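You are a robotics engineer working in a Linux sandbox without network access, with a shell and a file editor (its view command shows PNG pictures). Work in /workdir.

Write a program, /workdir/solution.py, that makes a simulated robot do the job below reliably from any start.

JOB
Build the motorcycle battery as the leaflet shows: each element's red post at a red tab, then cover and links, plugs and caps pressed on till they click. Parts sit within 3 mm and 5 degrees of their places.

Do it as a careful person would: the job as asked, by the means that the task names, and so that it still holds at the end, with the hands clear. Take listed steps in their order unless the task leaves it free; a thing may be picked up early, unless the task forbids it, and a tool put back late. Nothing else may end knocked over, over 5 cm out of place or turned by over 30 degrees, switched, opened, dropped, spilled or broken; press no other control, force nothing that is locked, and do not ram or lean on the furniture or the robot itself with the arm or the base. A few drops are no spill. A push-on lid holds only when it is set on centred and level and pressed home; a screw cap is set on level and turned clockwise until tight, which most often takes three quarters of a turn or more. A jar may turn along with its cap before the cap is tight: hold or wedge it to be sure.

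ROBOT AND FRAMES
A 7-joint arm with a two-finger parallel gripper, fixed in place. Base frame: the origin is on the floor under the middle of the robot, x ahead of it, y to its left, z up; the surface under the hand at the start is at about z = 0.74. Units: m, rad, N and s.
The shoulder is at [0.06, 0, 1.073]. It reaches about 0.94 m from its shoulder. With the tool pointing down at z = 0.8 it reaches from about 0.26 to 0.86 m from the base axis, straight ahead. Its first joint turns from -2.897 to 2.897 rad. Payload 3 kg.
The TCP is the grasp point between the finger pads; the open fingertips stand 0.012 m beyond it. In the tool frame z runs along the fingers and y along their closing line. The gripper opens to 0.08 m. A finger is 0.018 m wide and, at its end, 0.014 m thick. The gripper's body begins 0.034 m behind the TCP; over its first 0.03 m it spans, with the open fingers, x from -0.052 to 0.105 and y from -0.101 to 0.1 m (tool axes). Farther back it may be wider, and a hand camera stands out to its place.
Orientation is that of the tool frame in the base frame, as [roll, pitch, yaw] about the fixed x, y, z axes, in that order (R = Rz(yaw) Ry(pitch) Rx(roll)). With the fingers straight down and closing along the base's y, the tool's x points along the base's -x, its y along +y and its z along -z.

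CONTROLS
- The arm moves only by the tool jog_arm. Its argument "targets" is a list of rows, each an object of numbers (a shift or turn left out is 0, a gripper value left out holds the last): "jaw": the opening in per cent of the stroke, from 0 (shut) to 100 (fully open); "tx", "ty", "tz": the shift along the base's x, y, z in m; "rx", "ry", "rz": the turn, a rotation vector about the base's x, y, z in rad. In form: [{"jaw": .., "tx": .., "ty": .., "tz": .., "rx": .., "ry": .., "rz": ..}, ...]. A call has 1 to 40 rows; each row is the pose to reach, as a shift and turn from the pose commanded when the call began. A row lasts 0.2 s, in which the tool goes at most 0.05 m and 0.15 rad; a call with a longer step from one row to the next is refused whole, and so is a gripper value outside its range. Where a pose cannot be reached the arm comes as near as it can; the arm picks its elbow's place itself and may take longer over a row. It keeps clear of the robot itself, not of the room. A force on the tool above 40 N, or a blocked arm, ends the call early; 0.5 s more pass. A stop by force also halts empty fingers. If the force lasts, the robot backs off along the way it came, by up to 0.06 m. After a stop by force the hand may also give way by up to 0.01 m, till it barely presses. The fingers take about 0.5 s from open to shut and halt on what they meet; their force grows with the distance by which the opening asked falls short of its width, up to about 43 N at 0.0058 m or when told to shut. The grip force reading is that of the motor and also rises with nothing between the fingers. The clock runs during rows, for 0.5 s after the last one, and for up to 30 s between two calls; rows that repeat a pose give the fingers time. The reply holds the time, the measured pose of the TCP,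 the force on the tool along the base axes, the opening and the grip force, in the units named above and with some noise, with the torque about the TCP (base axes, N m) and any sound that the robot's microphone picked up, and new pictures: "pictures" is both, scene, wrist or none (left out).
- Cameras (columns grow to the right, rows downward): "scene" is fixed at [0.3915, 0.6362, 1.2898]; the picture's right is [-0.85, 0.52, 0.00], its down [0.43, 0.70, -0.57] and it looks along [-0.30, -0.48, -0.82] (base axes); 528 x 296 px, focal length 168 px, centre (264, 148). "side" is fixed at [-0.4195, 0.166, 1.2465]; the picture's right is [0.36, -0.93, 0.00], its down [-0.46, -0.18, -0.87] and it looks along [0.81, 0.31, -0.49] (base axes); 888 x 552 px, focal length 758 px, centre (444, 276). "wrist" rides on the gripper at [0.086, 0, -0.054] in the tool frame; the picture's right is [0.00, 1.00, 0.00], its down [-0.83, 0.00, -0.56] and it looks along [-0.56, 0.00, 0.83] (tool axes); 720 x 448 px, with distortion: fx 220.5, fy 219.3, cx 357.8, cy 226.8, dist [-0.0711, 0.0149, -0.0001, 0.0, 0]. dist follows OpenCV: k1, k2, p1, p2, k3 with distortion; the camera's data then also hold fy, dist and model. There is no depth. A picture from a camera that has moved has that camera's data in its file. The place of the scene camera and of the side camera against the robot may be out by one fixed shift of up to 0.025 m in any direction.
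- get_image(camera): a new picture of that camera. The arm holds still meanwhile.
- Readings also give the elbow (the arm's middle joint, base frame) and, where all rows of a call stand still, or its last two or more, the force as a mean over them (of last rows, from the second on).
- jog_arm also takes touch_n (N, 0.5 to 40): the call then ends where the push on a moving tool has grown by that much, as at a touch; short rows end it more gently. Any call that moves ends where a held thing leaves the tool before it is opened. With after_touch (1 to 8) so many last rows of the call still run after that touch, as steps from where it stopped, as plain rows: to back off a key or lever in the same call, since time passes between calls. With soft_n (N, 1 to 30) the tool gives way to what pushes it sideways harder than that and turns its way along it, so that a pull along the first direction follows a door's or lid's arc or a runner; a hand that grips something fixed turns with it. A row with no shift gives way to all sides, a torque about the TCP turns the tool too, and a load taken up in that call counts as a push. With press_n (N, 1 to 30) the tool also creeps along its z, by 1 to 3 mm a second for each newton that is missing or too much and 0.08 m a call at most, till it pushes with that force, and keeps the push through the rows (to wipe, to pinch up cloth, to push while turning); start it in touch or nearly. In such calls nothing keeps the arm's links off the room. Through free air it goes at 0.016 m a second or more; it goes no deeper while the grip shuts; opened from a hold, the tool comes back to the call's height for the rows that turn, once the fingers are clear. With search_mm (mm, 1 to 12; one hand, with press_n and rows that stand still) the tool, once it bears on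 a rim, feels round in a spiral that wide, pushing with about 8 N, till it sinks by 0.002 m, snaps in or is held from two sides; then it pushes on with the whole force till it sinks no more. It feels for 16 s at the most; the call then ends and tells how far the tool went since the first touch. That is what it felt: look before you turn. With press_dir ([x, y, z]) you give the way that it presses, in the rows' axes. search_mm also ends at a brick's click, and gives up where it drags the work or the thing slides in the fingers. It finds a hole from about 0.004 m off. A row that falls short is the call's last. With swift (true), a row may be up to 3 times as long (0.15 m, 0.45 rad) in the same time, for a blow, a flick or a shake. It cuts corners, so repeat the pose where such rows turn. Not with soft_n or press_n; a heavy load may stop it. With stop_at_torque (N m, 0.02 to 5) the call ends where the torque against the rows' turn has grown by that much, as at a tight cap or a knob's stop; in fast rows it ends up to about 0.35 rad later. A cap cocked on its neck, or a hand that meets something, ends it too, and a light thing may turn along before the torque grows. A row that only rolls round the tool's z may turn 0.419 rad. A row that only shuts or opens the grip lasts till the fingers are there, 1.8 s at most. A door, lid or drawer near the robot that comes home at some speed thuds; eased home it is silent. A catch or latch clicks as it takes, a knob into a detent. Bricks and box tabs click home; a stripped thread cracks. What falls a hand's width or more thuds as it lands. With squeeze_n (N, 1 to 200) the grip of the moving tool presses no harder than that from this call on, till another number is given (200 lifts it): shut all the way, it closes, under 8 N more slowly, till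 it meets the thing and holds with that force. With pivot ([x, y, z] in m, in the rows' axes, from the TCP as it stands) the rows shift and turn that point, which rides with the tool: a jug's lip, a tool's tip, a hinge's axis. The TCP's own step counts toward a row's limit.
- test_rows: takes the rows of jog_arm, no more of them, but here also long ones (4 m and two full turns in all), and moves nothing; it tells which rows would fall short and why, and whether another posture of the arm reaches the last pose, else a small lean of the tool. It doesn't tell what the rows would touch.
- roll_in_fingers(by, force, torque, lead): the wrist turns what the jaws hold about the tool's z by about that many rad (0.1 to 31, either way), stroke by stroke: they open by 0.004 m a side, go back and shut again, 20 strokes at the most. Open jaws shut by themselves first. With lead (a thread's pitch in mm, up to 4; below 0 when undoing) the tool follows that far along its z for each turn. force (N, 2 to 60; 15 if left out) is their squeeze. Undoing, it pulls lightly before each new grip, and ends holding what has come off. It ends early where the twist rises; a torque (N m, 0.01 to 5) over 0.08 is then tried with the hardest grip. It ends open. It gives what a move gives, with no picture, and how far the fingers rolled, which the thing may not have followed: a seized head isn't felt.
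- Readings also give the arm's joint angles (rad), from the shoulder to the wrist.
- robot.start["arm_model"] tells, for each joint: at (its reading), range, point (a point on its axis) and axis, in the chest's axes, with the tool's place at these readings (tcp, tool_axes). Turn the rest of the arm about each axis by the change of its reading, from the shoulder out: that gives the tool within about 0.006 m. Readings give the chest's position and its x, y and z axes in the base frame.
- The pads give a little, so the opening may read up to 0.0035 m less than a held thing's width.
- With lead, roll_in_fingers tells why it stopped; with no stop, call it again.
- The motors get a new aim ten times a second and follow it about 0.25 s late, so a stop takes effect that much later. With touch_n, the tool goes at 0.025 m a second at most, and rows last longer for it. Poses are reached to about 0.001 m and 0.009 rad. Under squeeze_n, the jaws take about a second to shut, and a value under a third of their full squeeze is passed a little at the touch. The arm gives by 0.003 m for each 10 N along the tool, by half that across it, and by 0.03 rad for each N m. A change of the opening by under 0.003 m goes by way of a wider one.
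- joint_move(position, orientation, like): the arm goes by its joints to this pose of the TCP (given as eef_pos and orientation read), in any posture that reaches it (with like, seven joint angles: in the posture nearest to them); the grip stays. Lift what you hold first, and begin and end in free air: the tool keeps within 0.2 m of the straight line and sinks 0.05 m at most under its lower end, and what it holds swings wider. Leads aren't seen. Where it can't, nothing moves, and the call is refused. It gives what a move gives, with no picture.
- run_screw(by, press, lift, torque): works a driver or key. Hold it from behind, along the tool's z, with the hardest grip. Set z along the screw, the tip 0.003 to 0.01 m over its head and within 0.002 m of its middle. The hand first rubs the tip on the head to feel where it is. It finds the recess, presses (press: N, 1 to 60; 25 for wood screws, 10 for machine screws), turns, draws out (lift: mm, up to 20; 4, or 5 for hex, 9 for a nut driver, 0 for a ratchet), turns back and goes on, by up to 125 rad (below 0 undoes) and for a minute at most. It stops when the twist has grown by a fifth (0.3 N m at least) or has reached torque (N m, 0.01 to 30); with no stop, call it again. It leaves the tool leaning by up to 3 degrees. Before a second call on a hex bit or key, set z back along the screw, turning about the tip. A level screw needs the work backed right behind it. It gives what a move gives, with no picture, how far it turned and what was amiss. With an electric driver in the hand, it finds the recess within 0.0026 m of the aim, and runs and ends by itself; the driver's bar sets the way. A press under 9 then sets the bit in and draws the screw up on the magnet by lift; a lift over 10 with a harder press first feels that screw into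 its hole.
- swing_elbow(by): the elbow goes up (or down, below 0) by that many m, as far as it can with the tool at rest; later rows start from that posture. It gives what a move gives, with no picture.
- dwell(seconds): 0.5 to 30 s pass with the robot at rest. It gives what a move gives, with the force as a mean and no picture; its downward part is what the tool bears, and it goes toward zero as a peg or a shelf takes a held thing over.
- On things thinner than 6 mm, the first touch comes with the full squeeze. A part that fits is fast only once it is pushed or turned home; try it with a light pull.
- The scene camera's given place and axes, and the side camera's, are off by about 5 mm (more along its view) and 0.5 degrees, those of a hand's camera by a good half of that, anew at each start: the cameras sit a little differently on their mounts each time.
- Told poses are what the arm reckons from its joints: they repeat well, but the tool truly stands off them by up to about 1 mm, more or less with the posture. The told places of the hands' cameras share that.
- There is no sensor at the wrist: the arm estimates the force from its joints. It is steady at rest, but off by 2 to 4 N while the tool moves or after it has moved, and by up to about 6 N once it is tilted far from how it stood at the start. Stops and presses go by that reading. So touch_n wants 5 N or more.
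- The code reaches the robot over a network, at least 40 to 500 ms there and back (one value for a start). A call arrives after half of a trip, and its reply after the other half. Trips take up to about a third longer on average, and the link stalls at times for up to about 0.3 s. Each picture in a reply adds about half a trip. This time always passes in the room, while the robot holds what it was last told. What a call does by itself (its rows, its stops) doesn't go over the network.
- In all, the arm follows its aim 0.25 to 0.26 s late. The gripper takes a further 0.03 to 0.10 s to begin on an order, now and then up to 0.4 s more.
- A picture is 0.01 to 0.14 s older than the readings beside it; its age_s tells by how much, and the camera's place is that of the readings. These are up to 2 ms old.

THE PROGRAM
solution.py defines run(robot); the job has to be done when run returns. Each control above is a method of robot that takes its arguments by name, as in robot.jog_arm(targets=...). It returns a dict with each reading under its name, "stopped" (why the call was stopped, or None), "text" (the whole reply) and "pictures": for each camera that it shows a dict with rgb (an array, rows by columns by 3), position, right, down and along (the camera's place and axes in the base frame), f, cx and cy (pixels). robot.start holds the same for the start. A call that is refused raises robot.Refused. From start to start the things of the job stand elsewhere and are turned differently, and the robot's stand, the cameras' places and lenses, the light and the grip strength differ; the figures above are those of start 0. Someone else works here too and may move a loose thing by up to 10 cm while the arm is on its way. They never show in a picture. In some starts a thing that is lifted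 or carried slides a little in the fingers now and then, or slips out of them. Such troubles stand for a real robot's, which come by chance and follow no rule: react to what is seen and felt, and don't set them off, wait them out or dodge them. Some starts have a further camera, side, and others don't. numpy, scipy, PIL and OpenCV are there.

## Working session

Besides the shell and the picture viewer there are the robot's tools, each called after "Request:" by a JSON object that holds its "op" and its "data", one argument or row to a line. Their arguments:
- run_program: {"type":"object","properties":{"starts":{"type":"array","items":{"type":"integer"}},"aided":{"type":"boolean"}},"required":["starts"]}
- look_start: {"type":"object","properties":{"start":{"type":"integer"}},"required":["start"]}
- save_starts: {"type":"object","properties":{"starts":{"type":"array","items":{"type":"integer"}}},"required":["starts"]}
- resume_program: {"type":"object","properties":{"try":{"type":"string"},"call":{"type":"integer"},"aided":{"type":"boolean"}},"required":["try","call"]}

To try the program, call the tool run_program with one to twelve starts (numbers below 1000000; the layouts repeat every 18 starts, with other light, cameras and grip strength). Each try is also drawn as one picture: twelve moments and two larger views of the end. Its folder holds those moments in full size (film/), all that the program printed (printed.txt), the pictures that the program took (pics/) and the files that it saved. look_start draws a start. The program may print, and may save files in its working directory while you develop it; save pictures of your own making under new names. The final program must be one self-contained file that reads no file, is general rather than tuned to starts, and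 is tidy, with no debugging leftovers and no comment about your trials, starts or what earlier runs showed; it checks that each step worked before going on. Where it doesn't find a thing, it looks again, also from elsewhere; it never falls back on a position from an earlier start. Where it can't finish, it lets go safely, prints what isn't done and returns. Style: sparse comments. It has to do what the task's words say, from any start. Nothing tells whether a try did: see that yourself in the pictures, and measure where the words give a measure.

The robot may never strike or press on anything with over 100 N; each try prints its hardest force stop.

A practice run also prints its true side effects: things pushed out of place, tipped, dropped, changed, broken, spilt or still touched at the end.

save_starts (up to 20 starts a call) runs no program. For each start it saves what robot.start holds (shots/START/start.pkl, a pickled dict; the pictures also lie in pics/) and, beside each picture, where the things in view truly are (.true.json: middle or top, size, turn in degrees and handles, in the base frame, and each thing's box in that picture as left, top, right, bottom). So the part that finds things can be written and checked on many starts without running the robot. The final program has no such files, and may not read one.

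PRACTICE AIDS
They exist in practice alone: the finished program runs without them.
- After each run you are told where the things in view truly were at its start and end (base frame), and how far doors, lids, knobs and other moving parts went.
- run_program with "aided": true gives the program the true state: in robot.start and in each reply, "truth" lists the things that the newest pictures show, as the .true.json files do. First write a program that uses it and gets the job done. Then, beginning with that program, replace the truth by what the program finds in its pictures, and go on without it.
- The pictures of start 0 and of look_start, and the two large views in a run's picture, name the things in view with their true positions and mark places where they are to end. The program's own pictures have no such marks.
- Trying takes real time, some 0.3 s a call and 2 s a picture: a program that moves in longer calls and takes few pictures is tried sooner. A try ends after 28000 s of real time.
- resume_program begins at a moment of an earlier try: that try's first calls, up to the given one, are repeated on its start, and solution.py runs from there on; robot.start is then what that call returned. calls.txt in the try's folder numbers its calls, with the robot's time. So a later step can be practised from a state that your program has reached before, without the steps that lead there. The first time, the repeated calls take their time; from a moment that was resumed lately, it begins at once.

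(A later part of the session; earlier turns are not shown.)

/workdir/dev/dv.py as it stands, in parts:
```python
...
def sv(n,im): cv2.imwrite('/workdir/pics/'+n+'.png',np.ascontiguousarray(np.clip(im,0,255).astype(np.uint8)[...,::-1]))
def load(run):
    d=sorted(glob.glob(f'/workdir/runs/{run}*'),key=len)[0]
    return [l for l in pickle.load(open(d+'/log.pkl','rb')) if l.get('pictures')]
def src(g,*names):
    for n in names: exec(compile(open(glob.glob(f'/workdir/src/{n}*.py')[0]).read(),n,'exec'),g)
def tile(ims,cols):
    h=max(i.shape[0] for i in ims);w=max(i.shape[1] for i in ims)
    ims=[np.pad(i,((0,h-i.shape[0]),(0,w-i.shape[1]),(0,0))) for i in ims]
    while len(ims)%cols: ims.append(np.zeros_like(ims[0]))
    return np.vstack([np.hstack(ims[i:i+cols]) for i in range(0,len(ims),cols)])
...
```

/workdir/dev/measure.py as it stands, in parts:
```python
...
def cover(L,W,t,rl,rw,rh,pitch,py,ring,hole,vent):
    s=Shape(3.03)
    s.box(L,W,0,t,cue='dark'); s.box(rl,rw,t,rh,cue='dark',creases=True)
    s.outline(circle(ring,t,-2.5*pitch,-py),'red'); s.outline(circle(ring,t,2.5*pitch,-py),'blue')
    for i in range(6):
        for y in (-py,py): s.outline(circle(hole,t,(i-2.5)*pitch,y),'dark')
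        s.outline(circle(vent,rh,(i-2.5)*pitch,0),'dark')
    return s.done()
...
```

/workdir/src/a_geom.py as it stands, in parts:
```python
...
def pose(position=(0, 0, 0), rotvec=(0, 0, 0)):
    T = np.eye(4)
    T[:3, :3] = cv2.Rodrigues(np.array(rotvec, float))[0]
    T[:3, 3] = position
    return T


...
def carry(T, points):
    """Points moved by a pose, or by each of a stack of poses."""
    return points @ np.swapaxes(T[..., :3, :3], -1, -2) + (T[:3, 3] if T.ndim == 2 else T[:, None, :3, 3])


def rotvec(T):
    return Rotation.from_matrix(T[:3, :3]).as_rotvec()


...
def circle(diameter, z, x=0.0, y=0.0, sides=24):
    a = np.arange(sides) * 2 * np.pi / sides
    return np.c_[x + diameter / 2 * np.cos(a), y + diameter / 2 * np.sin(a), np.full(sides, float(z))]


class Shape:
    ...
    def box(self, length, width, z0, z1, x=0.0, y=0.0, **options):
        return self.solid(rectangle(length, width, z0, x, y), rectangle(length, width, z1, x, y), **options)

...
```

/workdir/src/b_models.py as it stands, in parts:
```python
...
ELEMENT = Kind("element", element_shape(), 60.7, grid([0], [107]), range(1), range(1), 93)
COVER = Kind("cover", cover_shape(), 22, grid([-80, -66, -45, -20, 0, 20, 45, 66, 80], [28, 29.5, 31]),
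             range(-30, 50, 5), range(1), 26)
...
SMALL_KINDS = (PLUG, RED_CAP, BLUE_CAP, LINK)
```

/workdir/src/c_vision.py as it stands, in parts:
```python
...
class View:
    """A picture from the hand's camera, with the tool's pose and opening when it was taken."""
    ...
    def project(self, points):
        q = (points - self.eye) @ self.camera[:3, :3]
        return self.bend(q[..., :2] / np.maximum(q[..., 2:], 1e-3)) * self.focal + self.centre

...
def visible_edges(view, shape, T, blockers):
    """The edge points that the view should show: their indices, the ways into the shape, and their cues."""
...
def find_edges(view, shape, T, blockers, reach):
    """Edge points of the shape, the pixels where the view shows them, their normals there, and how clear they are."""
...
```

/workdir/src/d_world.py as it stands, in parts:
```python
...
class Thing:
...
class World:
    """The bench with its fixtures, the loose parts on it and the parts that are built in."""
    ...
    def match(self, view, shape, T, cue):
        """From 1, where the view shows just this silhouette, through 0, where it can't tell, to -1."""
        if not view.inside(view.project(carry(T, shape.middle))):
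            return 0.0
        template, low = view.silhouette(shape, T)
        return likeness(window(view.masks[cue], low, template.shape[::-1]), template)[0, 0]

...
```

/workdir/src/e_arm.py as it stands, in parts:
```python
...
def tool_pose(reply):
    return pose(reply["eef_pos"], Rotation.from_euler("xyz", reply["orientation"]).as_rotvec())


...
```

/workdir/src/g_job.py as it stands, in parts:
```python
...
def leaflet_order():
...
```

Request:
{"op": "run_program", "data": {
  "starts": [0]
}}

```text
start 0: the program ran to its end; ended at 801 s after 526 calls; force stops 0; side effects: none; picture: runs/009_start0/film.png
truly, at the start (base frame, m): cell element middle [-0.01, 0.44, 0.801], turned 0.0 degrees; cell element middle [0.06, 0.44, 0.801], turned 0.0 degrees; cell element middle [0.13, 0.44, 0.801], turned 0.0 degrees; cell element middle [-0.01, 0.57, 0.801], turned 0.0 degrees; cell element middle [0.06, 0.57, 0.801], turned 0.0 degrees; cell element middle [0.13, 0.57, 0.801], turned 0.0 degrees; motorcycle battery cover middle [0.604, 0.588, 0.753], turned 4.0 degrees; cell link middle [0.496, 0.442, 0.751], turned 105.0 degrees; cell link middle [0.549, 0.481, 0.751], turned 80.0 degrees; cell link middle [0.592, 0.464, 0.751], turned -92.0 degrees; cell link middle [0.689, 0.485, 0.751], turned -155.0 degrees; cell link middle [0.707, 0.384, 0.751], turned -133.0 degrees; push-in vent plug middle [0.228, 0.371, 0.753], turned -81.0 degrees; push-in vent plug middle [0.363, 0.334, 0.753], turned -79.0 degrees; push-in vent plug middle [0.423, 0.316, 0.753], turned 56.0 degrees; push-in vent plug middle [0.478, 0.38, 0.758], turned 0.0 degrees
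truly, at the end (base frame, m): cell element middle [0.247, 0.515, 0.808], turned 0.0 degrees; cell element middle [0.379, 0.515, 0.808], turned 0.0 degrees; cell element middle [0.412, 0.516, 0.808], turned 180.0 degrees; cell element middle [0.313, 0.515, 0.808], turned 0.0 degrees; cell element middle [0.346, 0.515, 0.808], turned -180.0 degrees; cell element middle [0.28, 0.515, 0.808], turned -180.0 degrees; motorcycle battery cover middle [0.329, 0.515, 0.852], turned 0.0 degrees; cell link middle [0.329, 0.541, 0.865], turned 180.0 degrees; cell link middle [0.295, 0.489, 0.865], turned 180.0 degrees; cell link middle [0.395, 0.541, 0.865], turned 0.0 degrees; cell link middle [0.362, 0.489, 0.865], turned 180.0 degrees; cell link middle [0.263, 0.541, 0.865], turned 0.0 degrees; push-in vent plug middle [0.379, 0.515, 0.87], turned -161.0 degrees; push-in vent plug middle [0.247, 0.515, 0.871], turned -100.0 degrees; push-in vent plug middle [0.313, 0.515, 0.87], turned 1.0 degrees; push-in vent plug middle [0.28, 0.515, 0.87], turned -30.0 degrees
plug 1: plug 1 doesn't show in its place
plug 1: the arm stopped short: None
plug 1: the arm stopped short: None
plug 1: the arm stopped short: None
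not done: plug 1
calls 526 real 1106 s
```

View /workdir/runs/009_start0/film.png

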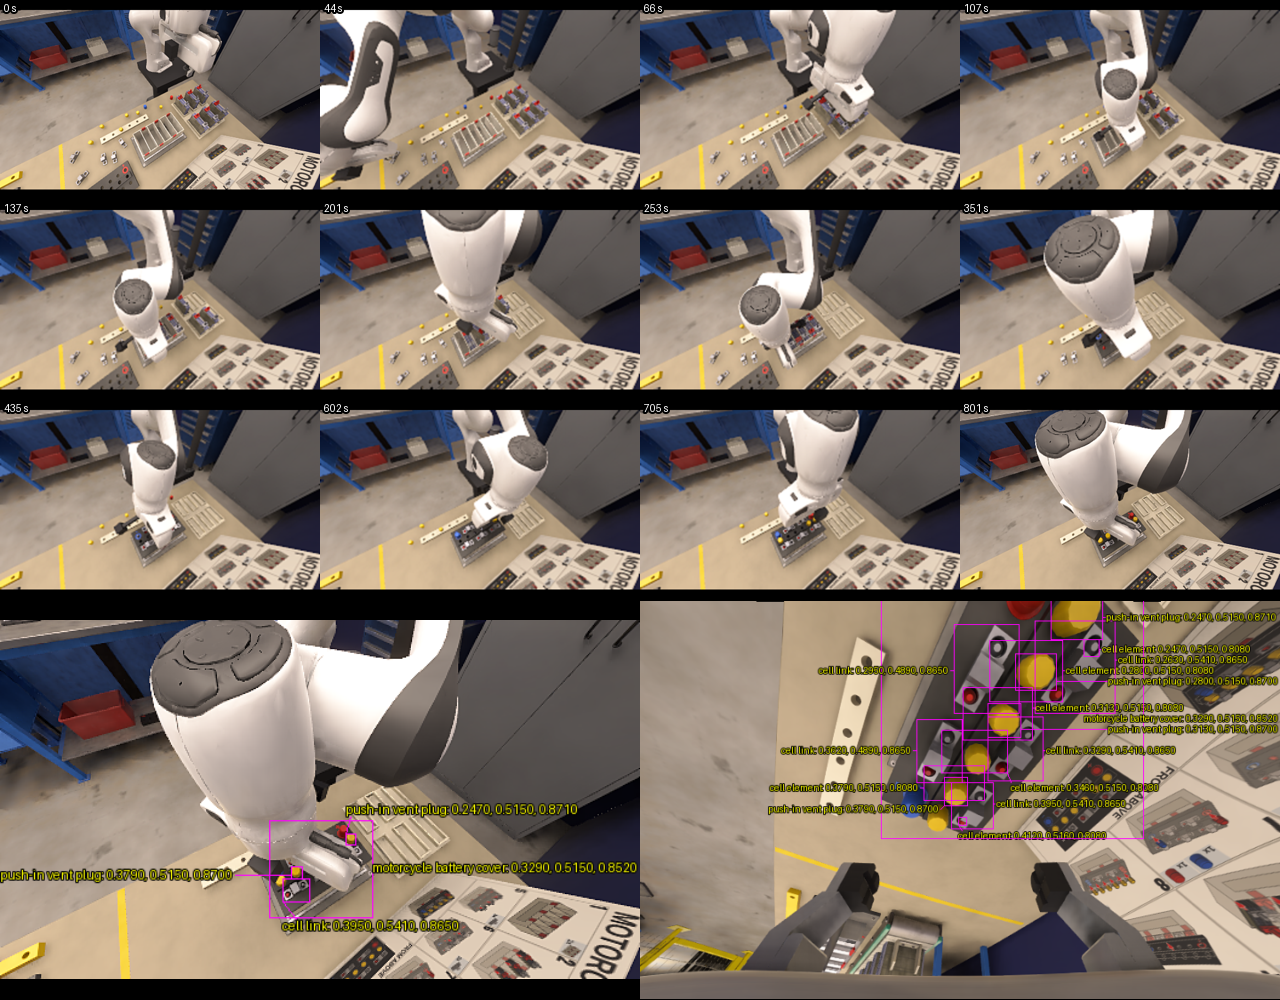

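```bash
cd /workdir && grep -E "SEATED|!!|mount|grip|plan " runs/009_start0/trace.txt | cut -c1-190
```

```text
   mount [ 2.2 -0.1  4.4  0.5 -0.2  0.3] bench [330.  514.9 740.    0.    0.   -0.2] edge -236 [(array([-72.9, 171.7,   0. ,   0. ,   0. ,   3. ]), np.float64(0.86)), (array([ 125.3, -135.9,
   plan element [-338.6  -75.9   61.5] up1 cost0.2 pick [-338.6  -75.9  112. ] h-180 t0 place [-82.5   0.  119. ] h-180 t0 True cpu0.8
   plan element [-340.1  -76.2   61.5] up1 cost0.0 pick [-340.1  -76.2  112. ] h-180 t0 place [-82.5   0.  119. ] h-180 t0 True cpu0.2
   grip [-0.2  0.1 -0.4  0.5  1.1  0. ] sup0.71
   SEATED element 1 sup0.94 [-0.2 -0.2  0.   0.   0.  -0.1]
   plan element [-339.6   54.3   61.5] up1 cost0.1 pick [-339.6   54.3  112. ] h-181 t0 place [-16.5  -0.4 118.9] h-180 t0 True cpu0.8
   plan element [-340.4   53.7   61.5] up1 cost0.1 pick [-340.4   53.7  112. ] h-180 t0 place [-16.5  -0.4 118.9] h-180 t0 True cpu0.2
   grip [-1.3  0.2  0.5 -0.5  1.3  0.2] sup0.83
   SEATED element 3 sup0.94 [-0.6 -0.7  0.   0.   0.  -0.3]
   plan element [-269.8  -76.9   61.5] up1 cost0.1 pick [-269.8  -76.9  112. ] h-181 t0 place [ 49.5   0.1 119.1] h-180 t0 True cpu0.6
   plan element [-270.2  -76.    61.5] up1 cost0.1 pick [-270.2  -76.   112. ] h-180 t0 place [ 49.5   0.1 119.1] h-180 t0 True cpu0.2
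   grip [ 0.6  0.   0.1 -0.   0.   0.2] sup0.80
   SEATED element 5 sup0.88 [ 0.3 -0.8  0.   0.   0.   0.1]
   plan element [-200.1   54.3   61.5] up1 cost1.0 pick [-200.1   54.3  112. ] h1 t0 place [-49.2   0.6 119.4] h-180 t0 True cpu1.5
   plan element [-199.8   54.2   61.5] up1 cost0.6 pick [-199.8   54.2  112. ] h-0 t0 place [-49.2   0.6 119.4] h-180 t0 True cpu0.2
   grip [-2.  -0.2  1.4 -0.4  1.6 -0.1] sup0.71
   SEATED element 2 sup0.94 [0.8 0.5 0.  0.  0.  0.4]
   plan element [-269.3   54.2   61.5] up1 cost0.3 pick [-269.3   54.2  112. ] h-181 t0 place [ 16.7   0.1 119.1] h-0 t0 True cpu0.4
   plan element [-270.6   53.7   61.5] up1 cost0.3 pick [-270.6   53.7  112. ] h-180 t0 place [ 16.7   0.1 119.1] h-0 t0 True cpu0.2
   grip [-1.   0.3  0.8  0.3  1.5  0. ] sup0.77
   SEATED element 4 sup0.81 [-0.7  0.2  0.   0.   0.  -0.3]
   plan element [-200.1  -76.7   61.5] up1 cost0.6 pick [-200.1  -76.7  112. ] h-181 t0 place [ 82.3   0.3 119. ] h-0 t0 True cpu0.2
   plan element [-200.2  -75.8   61.5] up1 cost0.2 pick [-200.2  -75.8  112. ] h-180 t0 place [ 82.3   0.3 119. ] h-0 t0 True cpu0.2
   grip [-0.4  0.   0.2 -0.5  1.4 -0.1] sup0.70
   SEATED element 6 sup0.80 [-0.7  0.7  0.   0.   0.  -0.3]
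   plan cover [273.6  73.7  13. ] up1 cost6.6 pick [273.6  73.7  29.5] h4 t10 place [  0.    0.8 128.5] h0 t10 True cpu0.7
   plan cover [273.2  73.9  13. ] up1 cost6.6 pick [273.2  73.9  29.5] h4 t10 place [  0.    0.8 128.5] h0 t10 True cpu0.2
   grip [ 0.   0.1 -0.6  0.1  0.3  0.4] sup0.73
   SEATED cover sup0.90 [-0.2 -0.4  0.   0.   0.   0.2]
   plan link [ 377.2 -129.7   11.5] up1 cost1.1 pick [ 377.2 -129.7   24.5] h47 t0 place [-66.2  26.2 138.5] h-180 t0 True cpu1.0
   plan link [ 377.8 -129.3   11.5] up1 cost1.0 pick [ 377.8 -129.3   24.5] h47 t0 place [-66.2  26.2 138.5] h-180 t0 True cpu0.2
   grip [ 0.3  0.2 -1.3 -0.  -0.4  0.1] sup0.79
   SEATED link 1-2 sup0.95 [-0.2  0.3  0.   0.   0.   0. ]
   plan link [165.7 -72.1  11.5] up1 cost2.0 pick [165.7 -72.1  26. ] h-255 t10 place [  0.2  26.2 140.5] h-180 t10 True cpu0.6
   plan link [166.1 -72.   11.5] up1 cost1.8 pick [166.1 -72.   26. ] h-255 t10 place [  0.2  26.2 140.5] h-180 t10 True cpu0.2
   grip [ 0.5  0.2 -0.9 -0.1 -0.  -0. ] sup0.75
   SEATED link 3-4 sup0.92 [-1.4  0.2  0.   0.   0.  -0.5]
   plan link [262.8 -49.9  11.5] up1 cost2.0 pick [262.8 -49.9  24.5] h88 t0 place [ 66.2  26.7 138.9] h-180 t0 True cpu0.5
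   plan link [262.2 -49.7  11.5] up1 cost1.8 pick [262.2 -49.7  24.5] h87 t0 place [ 66.2  26.7 138.9] h-180 t0 True cpu0.2
   grip [ 0.1  0.1 -0.3 -0.  -0.4 -0. ] sup0.70
   SEATED link 5-6 sup0.93 [-0.8 -0.3  0.   0.   0.  -0.2]
   plan link [219.  -32.6  11.5] up1 cost1.4 pick [219.  -32.6  24.5] h81 t0 place [-32.8 -25.3 138.4] h-180 t0 True cpu0.3
   plan link [219.2 -32.7  11.5] up1 cost1.2 pick [219.2 -32.7  24.5] h81 t0 place [-32.8 -25.3 138.4] h-180 t0 True cpu0.2
   grip [ 0.1  0.2 -1.1 -0.1 -1.2  0.2] sup0.84
   SEATED link 2-3 sup0.94 [-0.9 -0.1  0.   0.   0.  -0.4]
   plan link [359.5 -28.8  11.5] up1 cost2.5 pick [359.5 -28.8  26. ] h-155 t-10 place [ 33.6 -25.6 140.1] h-180 t-10 True cpu0.2
   plan link [358.4 -28.2  11.5] up1 cost2.5 pick [358.4 -28.2  26. ] h-155 t-10 place [ 33.6 -25.6 140.1] h-180 t-10 True cpu0.2
   grip [ 0.3  0.1 -0.9 -0.  -0.3 -0. ] sup0.85
   SEATED link 4-5 sup0.98 [-0.1 -0.5  0.   0.   0.  -0.1]
   plan red cap [-198.6 -171.1   13. ] up1 cost1.2 pick [-198.6 -171.1   24.5] h-240 t-5 place [-81.8 -25.4 138.4] h-230 t-5 True cpu0.6
   plan red cap [-198.2 -170.4   13. ] up1 cost1.1 pick [-198.2 -170.4   24.5] h-260 t-5 place [-81.8 -25.4 138.4] h-230 t-5 True cpu0.5
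   grip [-0.2  0.1 -0.4 -0.   0.4 -0. ] sup0.76
   SEATED red cap sup0.75 [-0.7  0.7  0.   0.   0.  -0. ]
   plan blue cap [ -20.5 -197.4   13. ] up1 cost0.9 pick [ -20.5 -197.4   24.5] h-230 t-5 place [ 83.  -25.6 139.2] h-260 t-5 True cpu0.6
   plan blue cap [ -22.2 -196.7   13. ] up1 cost0.9 pick [ -22.2 -196.7   24.5] h-230 t-5 place [ 83.  -25.6 139.2] h-260 t-5 True cpu0.4
   grip [ 0.2  0.1 -1.9 -0.   8.3 -0. ] sup0.57
   SEATED blue cap sup0.76 [-0.2  1.2  0.   0.   0.   0. ]
   plan plug [  33.2 -180.    13.5] up1 cost1.1 pick [  33.2 -180.    24.5] h-260 t0 place [-82.2   1.2 140.8] h80 t0 True cpu1.1
   plan plug [  33.5 -180.1   13.5] up1 cost1.1 pick [  33.5 -180.1   24.5] h-260 t0 place [-82.2   1.2 140.8] h80 t0 True cpu0.3
   grip [-0.5  0.  -1.  -0.  -0.4 -0. ] sup0.90
   NOT SEATED plug 1 sup0.26 [-0.3  0.2  0.   0.   0.  -0. ]
!! plug 1: plug 1 doesn't show in its place
   plan plug [ 231.7 -206.    13.5] up1 cost1.0 pick [ 231.7 -206.    24.5] h80 t-5 place [-82.6  -0.3 140.7] h-270 t-5 True cpu0.7
   plan plug [ 230.3 -205.    13.5] up1 cost1.0 pick [ 230.3 -205.    24.5] h80 t-5 place [-82.6  -0.3 140.7] h-270 t-5 True cpu0.3
   grip [ 0.4  0.1 -0.2 -0.   0.2  0. ] sup0.64
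!! plug 1: the arm stopped short: None
   plan plug [  93.8 -197.5   13.5] up1 cost1.0 pick [  93.8 -197.5   24.5] h80 t-5 place [-82.6  -0.2 141.1] h-270 t-5 True cpu0.9
   plan plug [  94.1 -198.    13.5] up1 cost1.0 pick [  94.1 -198.    24.5] h80 t-5 place [-82.6  -0.2 141.1] h-270 t-5 True cpu0.3
   grip [ 2.8  0.2 -1.5 -0.  -8.4  0. ] sup0.68
!! plug 1: the arm stopped short: None
   plan plug [  95.2 -201.5   12.9] up1 cost1.6 pick [  95.  -203.    23.8] h80 t3 place [-81.7  -0.5 141.1] h-270 t-5 True cpu0.9
   plan plug [  94.7 -202.8   13.5] up1 cost1.6 pick [  94.7 -202.8   24.5] h80 t5 place [-81.7  -0.5 141.1] h-270 t5 True cpu0.4
   grip [-0.9  0.1 -0.4 -0.  -0.5  0. ] sup0.82
!! plug 1: the arm stopped short: None
   plan plug [ 297.7 -152.    13.5] up1 cost1.2 pick [ 299.  -144.7   22. ] h80 t0 place [ 79.3   6.1 138.6] h-240 t0 True cpu0.7
   plan plug [ 296.3 -151.1   13.5] up1 cost1.2 pick [ 298.8 -144.    22. ] h70 t0 place [ 79.3   6.1 138.6] h-240 t0 True cpu0.3
   grip [-0.5  0.2 -0.7 -0.  -0.8 -0. ] sup0.84
   SEATED plug 6 sup0.53 [-0.1  0.   0.   0.   0.  -0. ]
   plan plug [ 146.9 -133.3   17.8] up1 cost1.1 pick [ 146.9 -133.3   28.8] h-240 t0 place [-49.    0.3 140.8] h-270 t0 True cpu0.6
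   plan plug [ 147.6 -133.7   17.8] up1 cost1.1 pick [ 147.6 -133.7   28.8] h-240 t0 place [-49.    0.3 140.8] h-270 t0 True cpu0.3
   grip [-0.1  0.  -0.7  0.  -0.6  0. ] sup0.87
   SEATED plug 2 sup0.43 [-0.1  0.3  0.   0.   0.   0. ]
   plan plug [  93.  -205.1   13.5] up1 cost1.7 pick [  93.  -205.1   24.5] h-270 t-5 place [-17.3   0.  141.1] h40 t-5 True cpu0.5
   plan plug [  93.8 -205.1   13.5] up1 cost1.7 pick [  93.8 -205.1   24.5] h-270 t-5 place [-17.3   0.  141.1] h40 t-5 True cpu0.3
   grip [ 0.4  0.   0.  -0.  -0.6  0. ] sup0.94
   SEATED plug 3 sup0.57 [ 0.3  0.   0.   0.   0.  -0. ]
   plan plug [ 230.1 -207.7   13.5] up1 cost1.6 pick [ 230.1 -207.7   24.5] h40 t-5 place [ 15.    0.2 140.7] h-220 t-5 True cpu0.4
   plan plug [ 229.9 -207.    13.5] up1 cost1.6 pick [ 229.9 -207.    24.5] h40 t-5 place [ 15.    0.2 140.7] h-220 t-5 True cpu0.3
   grip [-0.2  0.1  0.2  0.  -0.7  0. ] sup0.69
   SEATED plug 4 sup0.57 [ 0.8 -1.   0.   0.   0.  -0. ]
   plan plug [-101.3 -142.9   13.5] up1 cost1.7 pick [-101.3 -142.9   24.5] h-250 t0 place [ 48.3   0.4 141. ] h30 t0 True cpu0.3
   plan plug [-102.  -143.4   13.5] up1 cost1.7 pick [-102.  -143.4   24.5] h-250 t0 place [ 48.3   0.4 141. ] h30 t0 True cpu0.3
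   grip [ 0.2  0.1 -0.4  0.  -0.2 -0. ] sup0.71
   SEATED plug 5 sup0.67 [-1.1 -0.5  0.   0.   0.   0. ]
!! not done: plug 1
!! calls 526 real 1106 s
```

```bash
cd /workdir; awk '/SEATED blue cap/{f=1} f{print} /stopped short/{n++; if(n==1) exit}' runs/009_start0/trace.txt | cut -c1-170; echo; sed -n 1,50p runs/009_start0/trace.txt | cut -c1-170
```

```text
   SEATED blue cap sup0.76 [-0.2  1.2  0.   0.   0.   0. ]
   plan plug [  33.2 -180.    13.5] up1 cost1.1 pick [  33.2 -180.    24.5] h-260 t0 place [-82.2   1.2 140.8] h80 t0 True cpu1.1
336 t525 12 {'pictures': 'wrist'} [  33.5 -179.5  104.3] h-260 t-0 w79.9 F [1.  0.9 0. ]  
   saw [0, 0, 0, 6, 0, 0] cpu0.5
   plan plug [  33.5 -180.1   13.5] up1 cost1.1 pick [  33.5 -180.1   24.5] h-260 t0 place [-82.2   1.2 140.8] h80 t0 True cpu0.3
339 t528 2  [  33.7 -180.2  104.2] h-260 t0 w30.6 F [ 1.   2.  -1.9]  
340 t529 6  [  33.1 -179.8   46.5] h-260 t0 w30.6 F [ 1.3  0.9 -1.2]  
341 t530 2  [  33.5 -180.4   46.6] h-260 t-0 w30.6 F [3.  1.9 0.1]  
342 t531 2  [  33.5 -180.1   46.8] h-260 t0 w30.6 F [ 1.5 -0.6  1.2]  
343 t533 6 {'touch_n': 9} [  33.4 -179.9   24.7] h-260 t0 w30.6 F [ 0.9  2.  -1.8]  
344 t534 3  [  33.5 -180.1   24.3] h-260 t0 w17.8 F [-0.3  1.4 -0.6]  
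345 t536 6  [  33.2 -180.5  175.1] h-260 t0 w17.8 F [0.6 1.1 0.6]  
346 t539 8 {'pictures': 'wrist'} [-81.2   1.7 174.7] h80 t0 w17.8 F [ 2.1 -0.1  0.4]  
   grip [-0.5  0.  -1.  -0.  -0.4 -0. ] sup0.90
   battery [ 0.3  0.6 99.1  0.   0.  -0.1]
   aim [-82.2   0.2 139.9] h80 t-0
347 t540 2  [-83.   -0.3 175.1] h80 t-1 w17.8 F [ 1.4  0.  -0.8]  
348 t541 4  [-82.1   0.6 152.9] h80 t-0 w17.8 F [ 1.8  1.9 -0.7]  
349 t542 2  [-82.    0.5 152.9] h80 t-0 w17.8 F [ 2.1  2.  -0.5]  
350 t543 2  [-82.4  -0.2 152.8] h80 t-1 w17.8 F [ 1.6  1.4 -0.7]  
351 t546 15 {'touch_n': 8} [-82.4  -0.3 139.7] h80 t-1 w17.8 F [ 1.2  0.5 -3.7] stopped in row 12: the force on the tool changed by as much  snap
352 t547 3  [-82.3  -0.3 140.9] h80 t-1 w23.8 F [ 0.9  0.  -0.2]  
353 t549 5  [-82.9  -0.3 170. ] h80 t-1 w23.8 F [-0.6  2.2  0.2]  
354 t550 4 {'pictures': 'wrist'} [-82.6   0.3 225.2] h80 t-1 w80.1 F [ 0.6 -0.5 -1.2]  
   battery [-0.1  0.2 98.9  0.   0.   0.4]
   NOT SEATED plug 1 sup0.26 [-0.3  0.2  0.   0.   0.  -0. ]
!! plug 1: plug 1 doesn't show in its place
355 t552 6  [-82.8  -0.4 285. ] h80 t-1 w80.1 F [ 1.  -0.4 -0.9]  
   plan plug [ 231.7 -206.    13.5] up1 cost1.0 pick [ 231.7 -206.    24.5] h80 t-5 place [-82.6  -0.3 140.7] h-270 t-5 True cpu0.7
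358 t557 19 {'pictures': 'wrist'} [ 232.1 -205.9  104.7] h80 t-5 w80.1 F [1.1 1.5 0.5]  
   saw [0, 0, 0, 6, 0, 0] cpu0.5
   plan plug [ 230.3 -205.    13.5] up1 cost1.0 pick [ 230.3 -205.    24.5] h80 t-5 place [-82.6  -0.3 140.7] h-270 t-5 True cpu0.3
361 t559 2  [ 230.4 -204.9  105.1] h80 t-5 w30.8 F [1.5 0.6 0.4]  
362 t561 6  [ 230.5 -204.9   46.3] h80 t-5 w30.8 F [0.4 1.6 1.1]  
363 t562 2  [ 230.3 -205.7   46.4] h80 t-5 w30.8 F [ 1.8  2.  -0.2]  
364 t563 2  [ 230.2 -205.5   46.4] h80 t-5 w30.8 F [1.1 1.2 0.2]  
365 t565 6 {'touch_n': 9} [ 229.5 -204.5   24.9] h80 t-5 w30.8 F [-0.4  0.3  0.5]  
366 t566 3  [ 229.5 -204.5   24.8] h80 t-5 w17.8 F [ 1.   0.7 -0.6]  
367 t568 6  [ 229.8 -205.2  174.5] h80 t-5 w17.8 F [ 0.2  0.  -0.9]  
368 t571 12 {'pictures': 'wrist'} [-82.6   0.2 175.9] h-270 t-5 w17.8 F [ 1.7 -1.5 -1.2]  
   grip [ 0.4  0.1 -0.2 -0.   0.2  0. ] sup0.64
   battery [-0.1  0.5 99.3  0.   0.   0.4]
   aim [-82.5   0.2 140.8] h-270 t-5
369 t572 2  [-82.1  -0.  175.9] h-270 t-5 w17.8 F [ 1.5 -0.8 -0.3]  
370 t573 4  [-82.6   2.3 166.5] h-270 t-5 w17.8 F [ 1.2 -1.6 29.3]  
!! plug 1: the arm stopped short: None

1 t1 3 {'pictures': 'wrist'} [ 188.5  421.1 1099.9] h0 t0 w80.1 F [-0.2 -0.2 -0.5]  
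2 t3 8 {'pictures': 'wrist'} [339.7 512.9 939.3] h0 t0 w80.1 F [ 0.1 -0.1 -1.3]  
3 t7 15 {'pictures': 'wrist'} [328.9 532.6 905.2] h-269 t0 w80.1 F [ 1.  -1.4  0. ]  
4 t11 15 {'pictures': 'wrist'} [320.3 512.6 930. ] h-180 t-0 w80.1 F [ 1.8  0.6 -1.2]  
5 t15 17 {'pictures': 'wrist'} [329.1 512.6 960.7] h-270 t-20 w80.1 F [ 0.3  0.6 -0.4]  
   saw [5, 1, 2, 4, 1, 1] cpu1.7
   mount [ 2.2 -0.1  4.4  0.5 -0.2  0.3] bench [330.  514.9 740.    0.    0.   -0.2] edge -236 [(array([-72.9, 171.7,   0. ,   0. ,   0. ,   3. ]), np.float64(0.86)), (ar
7 t28 13 {'pictures': 'wrist'} [-268.7    9.9  145.1] h90 t-25 w80.1 F [-0.1  0.2 -0.2]  
   saw [6, 1, 2, 4, 1, 1] cpu0.8
9 t31 7 {'pictures': 'wrist'} [-128.2 -130.7  146.4] h-270 t-25 w80.1 F [ 0.4  2.2 -1.6]  
   saw [6, 1, 2, 4, 1, 1] cpu1.0
11 t34 7 {'pictures': 'wrist'} [  72.2 -130.3  145.9] h-270 t-25 w80.1 F [-0.8  0.2 -0.1]  
   saw [6, 1, 4, 6, 1, 1] cpu1.3
13 t38 8 {'pictures': 'wrist'} [ 291.  -120.9  145.4] h-270 t-25 w80.1 F [ 0.3  1.9 -0.2]  
   saw [6, 1, 5, 6, 1, 1] cpu1.4
15 t42 11 {'pictures': 'wrist'} [366.9 -94.2 136.2] h75 t5 w80.1 F [-0.9 -0.5 -1.4]  
   saw [6, 1, 5, 6, 1, 1] cpu0.9
17 t45 2  [366.7 -94.1 143.8] h75 t5 w80.1 F [ 1.4  0.2 -0.9]  
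18 t47 7 {'pictures': 'wrist'} [241.6  18.1 143.9] h90 t-5 w80.1 F [ 0.1 -0.3 -1. ]  
   saw [6, 1, 5, 6, 1, 1] cpu0.8
   plan element [-338.6  -75.9   61.5] up1 cost0.2 pick [-338.6  -75.9  112. ] h-180 t0 place [-82.5   0.  119. ] h-180 t0 True cpu0.8
21 t50 3  [241.6  17.9 172.1] h90 t-5 w80.1 F [ 1.5 -1.  -1.1]  
22 t54 17 {'pictures': 'wrist'} [-338.8  -75.8  171.3] h-180 t0 w80.1 F [-0.7  0.7 -0.4]  
   saw [6, 1, 5, 6, 1, 1] cpu0.3
   plan element [-340.1  -76.2   61.5] up1 cost0.0 pick [-340.1  -76.2  112. ] h-180 t0 place [-82.5   0.  119. ] h-180 t0 True cpu0.2
25 t55 2  [-339.9  -76.1  171.2] h-180 t-0 w73.0 F [-1.4  0.2 -0.3]  
26 t57 5  [-339.7  -76.2  134.2] h-180 t1 w73.0 F [-0.2 -0.5 -0.1]  
27 t58 2  [-340.2  -76.3  134.3] h-181 t-0 w73.0 F [-0.6  1.  -0.3]  
28 t59 2  [-340.2  -76.1  134.3] h-180 t0 w73.0 F [-0.2  0.1 -1.8]  
29 t61 6 {'touch_n': 9} [-340.2  -76.1  111.5] h-180 t0 w73.0 F [ 0.  -0.1  0. ]  
30 t62 3  [-340.   -76.2  111.6] h-180 t0 w60.7 F [ 0.5  0.4 -0.2]  
31 t64 6  [-340.4  -76.3  235. ] h-180 t0 w60.7 F [-0.3  2.  -6.4]  
32 t66 10 {'pictures': 'wrist'} [-126.8    0.5  231.8] h-180 t-0 w60.7 F [ 0.4  1.2 -5.8]  
   grip [-0.2  0.1 -0.4  0.5  1.1  0. ] sup0.71
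   battery [ 0.4 -0.5 -0.3  0.   0.  -0. ]
   aim [-81.9  -0.3 118.3] h-180 t1
33 t68 4  [-82.3  -0.6 231.8] h-180 t1 w60.7 F [ 0.5 -0.3 -5.3]  
34 t69 4  [-82.5  -0.7 215.3] h-180 t1 w60.7 F [ 0.4  0.7 -4.3]  
35 t70 2  [-81.6   0.3 215.1] h-180 t1 w60.7 F [ 1.1  0.2 -5.9]  
36 t71 2  [-82.   -0.4 215.6] h-180 t1 w60.7 F [ 1.   0.2 -6.2]  
37 t76 22 {'touch_n': 8} [-81.8  -0.2 119.1] h-180 t1 w60.7 F [ 1.3  0.2 -2.4] stopped in row 21: the force on the tool changed by as much  
38 t77 3  [-81.9  -0.3 119.1] h-180 t1 w65.8 F [ 0.7  0.8 -1.1]  
39 t79 5  [-82.2  -0.3 148.9] h-180 t1 w65.8 F [ 1.2 -0.6  0. ]  
40 t80 4 {'pictures': 'wrist'} [-82.   -0.8 203.8] h-180 t1 w79.6 F [ 0.4  0.6 -0.7]  
   battery [ 0.  -0.4 -0.1  0.   0.  -0.1]
   SEATED element 1 sup0.94 [-0.2 -0.2  0.   0.   0.  -0.1]
   plan element [-339.6   54.3   61.5] up1 cost0.1 pick [-339.6   54.3  112. ] h-181 t0 place [-16.5  -0.4 118.9] h-180 t0 True cpu0.8
43 t84 12 {'pictures': 'wrist'} [-339.3   54.8  172. ] h-181 t0 w79.6 F [-0.1 -0.6 -0.3]  
   saw [5, 1, 5, 6, 1, 1] cpu0.3
   plan element [-340.4   53.7   61.5] up1 cost0.1 pick [-340.4   53.7  112. ] h-180 t0 place [-16.5  -0.4 118.9] h-180 t0 True cpu0.2
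```

```bash
cd /workdir && cat > dev/lg.py <<'E'
"""load a run of the full program: view(n), world state(n)"""
import sys,time; sys.path.insert(0,'/workdir/dev')
from dv import *
G=globals(); src(G,'a_','b_','c_','d_','e_','f_','g_')
KINDS={k.name:k for k in (ELEMENT,COVER)+SMALL_KINDS}
class Run:
    def __init__(s,name):
        s.d=sorted(glob.glob(f'/workdir/runs/{name}*'),key=len)[0]
        p,s.states=pickle.load(open(s.d+'/log.pkl','rb')); s.pics={l['n']:l for l in p}
    def state(s,n): return s.states[max([k for k in s.states if k<=n] or [min(s.states)])]
    def reply(s,n):
        l=s.pics[n]; l['pictures']['wrist']['rgb']=cv2.imread(s.d+'/v%04d.png'%n)[...,::-1]; return l
    def view(s,n):
        l=s.reply(n); st=s.state(max(n,6)); return View(l['pictures']['wrist'],tool_pose(l),l['width'],st['mount'],st['gain'])
    def world(s,n):
        st=s.state(n); W=World.__new__(World); W.bench,W.case,W.front_edge,W.holes=st['bench'],st['case'],st['edge'],st['holes']
        W.fixtures=[(G[k],T) for k,T in st['fix']]; W.loose=[Thing(KINDS[k],T) for k,T in st['loose']]; W.built=[Thing(KINDS[k],T) for k,T in st['built']]
        W.cover=next((t for t in W.built if t.kind is COVER),None); return W
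    def held(s,n):
        h=s.state(n)['held']; return h and Thing(KINDS[h[0]],h[1])
def draw(v,bodies,col=(255,0,255),im=None):
    im=np.ascontiguousarray(v.rgb.clip(0,255).astype(np.uint8)) if im is None else im
    for s,T in bodies:
        if not len(s.points): continue
        i,_,_=visible_edges(v,s,T,[])
        for p in v.project(carry(T,s.points[i])): cv2.circle(im,tuple((p*16).astype(int).tolist()),6,col,-1,cv2.LINE_AA,4)
    return im
def ov(view,items,size=480,pad=12,box=None,reach=1.5,gamma=1):
    F=[(find_edges(view,s,T,b,reach),T) for s,T,b in items]
    px=np.vstack([view.project(carry(T,f[0])) for f,T in F]); st=np.concatenate([f[3] for f,T in F]); got=np.vstack([f[1] for f,T in F])
    if box is None:
        if not len(px): return np.zeros((size,size,3),np.uint8)
        lo=np.maximum(px.min(0)-pad,0).astype(int);hi=np.minimum(px.max(0)+pad,view.size).astype(int)
    else: lo,hi=np.array(box[:2]),np.array(box[2:])
    k=size/max(hi-lo)
    im=cv2.resize(255*(view.rgb[lo[1]:hi[1],lo[0]:hi[0]]/255)**gamma,None,fx=k,fy=k,interpolation=cv2.INTER_CUBIC).clip(0,255).astype(np.uint8)
    for p,s,q in zip(px,st,got):
        ok=s>0.3 and np.linalg.norm(p-q)<0.8
        cv2.circle(im,tuple((((p-lo+.5)*k-.5)*16).astype(int).tolist()),20,(0,255,0) if ok else (255,0,255),-1,cv2.LINE_AA,4)
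    return im
def d6(T): return np.r_[T[:3, 3] * 1000, np.degrees(rotvec(T))].round(1)
E
cat > /tmp/a.py <<'E'
exec(open('/workdir/dev/lg.py').read())
import re
R=Run('009_start0'); S={s.name:s for s in leaflet_order()}
n=0; ims=[]
for line in open(R.d+'/trace.txt'):
    m=re.match(r'(\d+) t',line)
    if m: n=int(m[1])
    m=re.search(r'SEATED (plug \d|\w+ cap)',line)
    if m:
        s=S[m[1]]; W=R.world(n); v=R.view(n); T=W.cover.pose@s.place
        ims.append(ov(v,[(s.kind.shape,T,[t.body for t in W.built])],size=360,pad=20))
sv('t',tile(ims,4))
E
python3 /tmp/a.py; grep -B1 -A1 snap runs/009_start0/trace.txt | cut -c1-150
```

```text
300 t475 19 {'touch_n': 8} [-81.9 -25.4 140.3] h-230 t-5 w18.3 F [1.5 0.6 1.7] stopped in row 4: the force on the tool changed by as much a 
301 t477 19 {'touch_n': 14} [-82.  -25.6 138.9] h-230 t-5 w18.3 F [ 1.6 -0.6  1.5] stopped in row 5: the force on the tool changed by as much a snap
302 t478 3  [-82.  -25.6 139. ] h-230 t-5 w24.2 F [ 1.9 -0.2  0.5]  
--
329 t514 19 {'touch_n': 8} [ 83.3 -26.2 138.9] h-260 t4 w18.3 F [ 0.2 -0.8  2.3] stopped in row 6: the force on the tool changed by as much a 
330 t517 19 {'touch_n': 14} [ 82.8 -25.3 137.8] h-260 t4 w18.3 F [ 0.3 -0.4  2. ] stopped in row 9: the force on the tool changed by as much a snap
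331 t518 3  [ 82.9 -25.3 137.7] h-260 t4 w24.2 F [1.6 0.6 0.7]  
--
350 t543 2  [-82.4  -0.2 152.8] h80 t-1 w17.8 F [ 1.6  1.4 -0.7]  
351 t546 15 {'touch_n': 8} [-82.4  -0.3 139.7] h80 t-1 w17.8 F [ 1.2  0.5 -3.7] stopped in row 12: the force on the tool changed by as much  snap
352 t547 3  [-82.3  -0.3 140.9] h80 t-1 w23.8 F [ 0.9  0.  -0.2]  
--
435 t670 2  [ 79.4   7.  150.7] h-239 t-1 w17.8 F [ 0.9 -0.4  0. ]  
436 t673 15 {'touch_n': 8} [ 79.5   7.3 137.5] h-239 t-1 w17.8 F [-0.9  0.7 -1.4] stopped in row 12: the force on the tool changed by as much  snap
437 t674 3  [ 79.5   7.3 138.5] h-239 t-1 w23.8 F [ 0.2  1.7 -2. ]  
--
456 t698 2  [-48.7   0.1 153.4] h-270 t-1 w17.8 F [1.8 1.1 0.9]  
457 t701 15 {'touch_n': 8} [-48.5   0.1 140. ] h-270 t-1 w17.8 F [-0.1  0.4 -1.8] stopped in row 12: the force on the tool changed by as much  snap
458 t702 3  [-48.2   0.2 141.5] h-270 t-1 w23.5 F [3.5 0.  0.3]  pop
--
477 t728 2  [-17.7   0.5 153.9] h39 t-6 w17.8 F [ 0.6  0.7 -1.1]  
478 t730 15 {'touch_n': 8} [-17.    0.6 140.7] h40 t-6 w17.8 F [ 0.4 -0.4 -1.1] stopped in row 12: the force on the tool changed by as much  snap
479 t732 3  [-16.9   1.  141.8] h40 t-6 w24.0 F [-0.2  1.6 -1.1]  
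--
499 t761 15 {'touch_n': 8} [ 15.6   0.2 142.1] h-220 t-6 w17.8 F [-1.5  1.9  1.8] stopped in row 12: the force on the tool changed by as much  
500 t762 19 {'touch_n': 8} [ 15.2   0.3 140.9] h-220 t-6 w17.8 F [-1.1 -0.5 -0.8] stopped in row 5: the force on the tool changed by as much a snap
501 t764 3  [ 15.1   0.3 142.1] h-220 t-6 w24.0 F [ 0.   0.6 -0.3]  
--
522 t794 19 {'touch_n': 8} [ 49.1   1.3 141.4] h30 t0 w17.8 F [-0.4  1.7  1.6] stopped in row 5: the force on the tool changed by as much a 
523 t797 19 {'touch_n': 14} [ 49.    0.5 140.4] h30 t0 w17.8 F [ 0.6  1.6 -0.8] stopped in row 8: the force on the tool changed by as much a snap
524 t798 3  [ 49.    0.6 140.4] h30 t0 w23.8 F [ 0.9  1.5 -1.5]  
```

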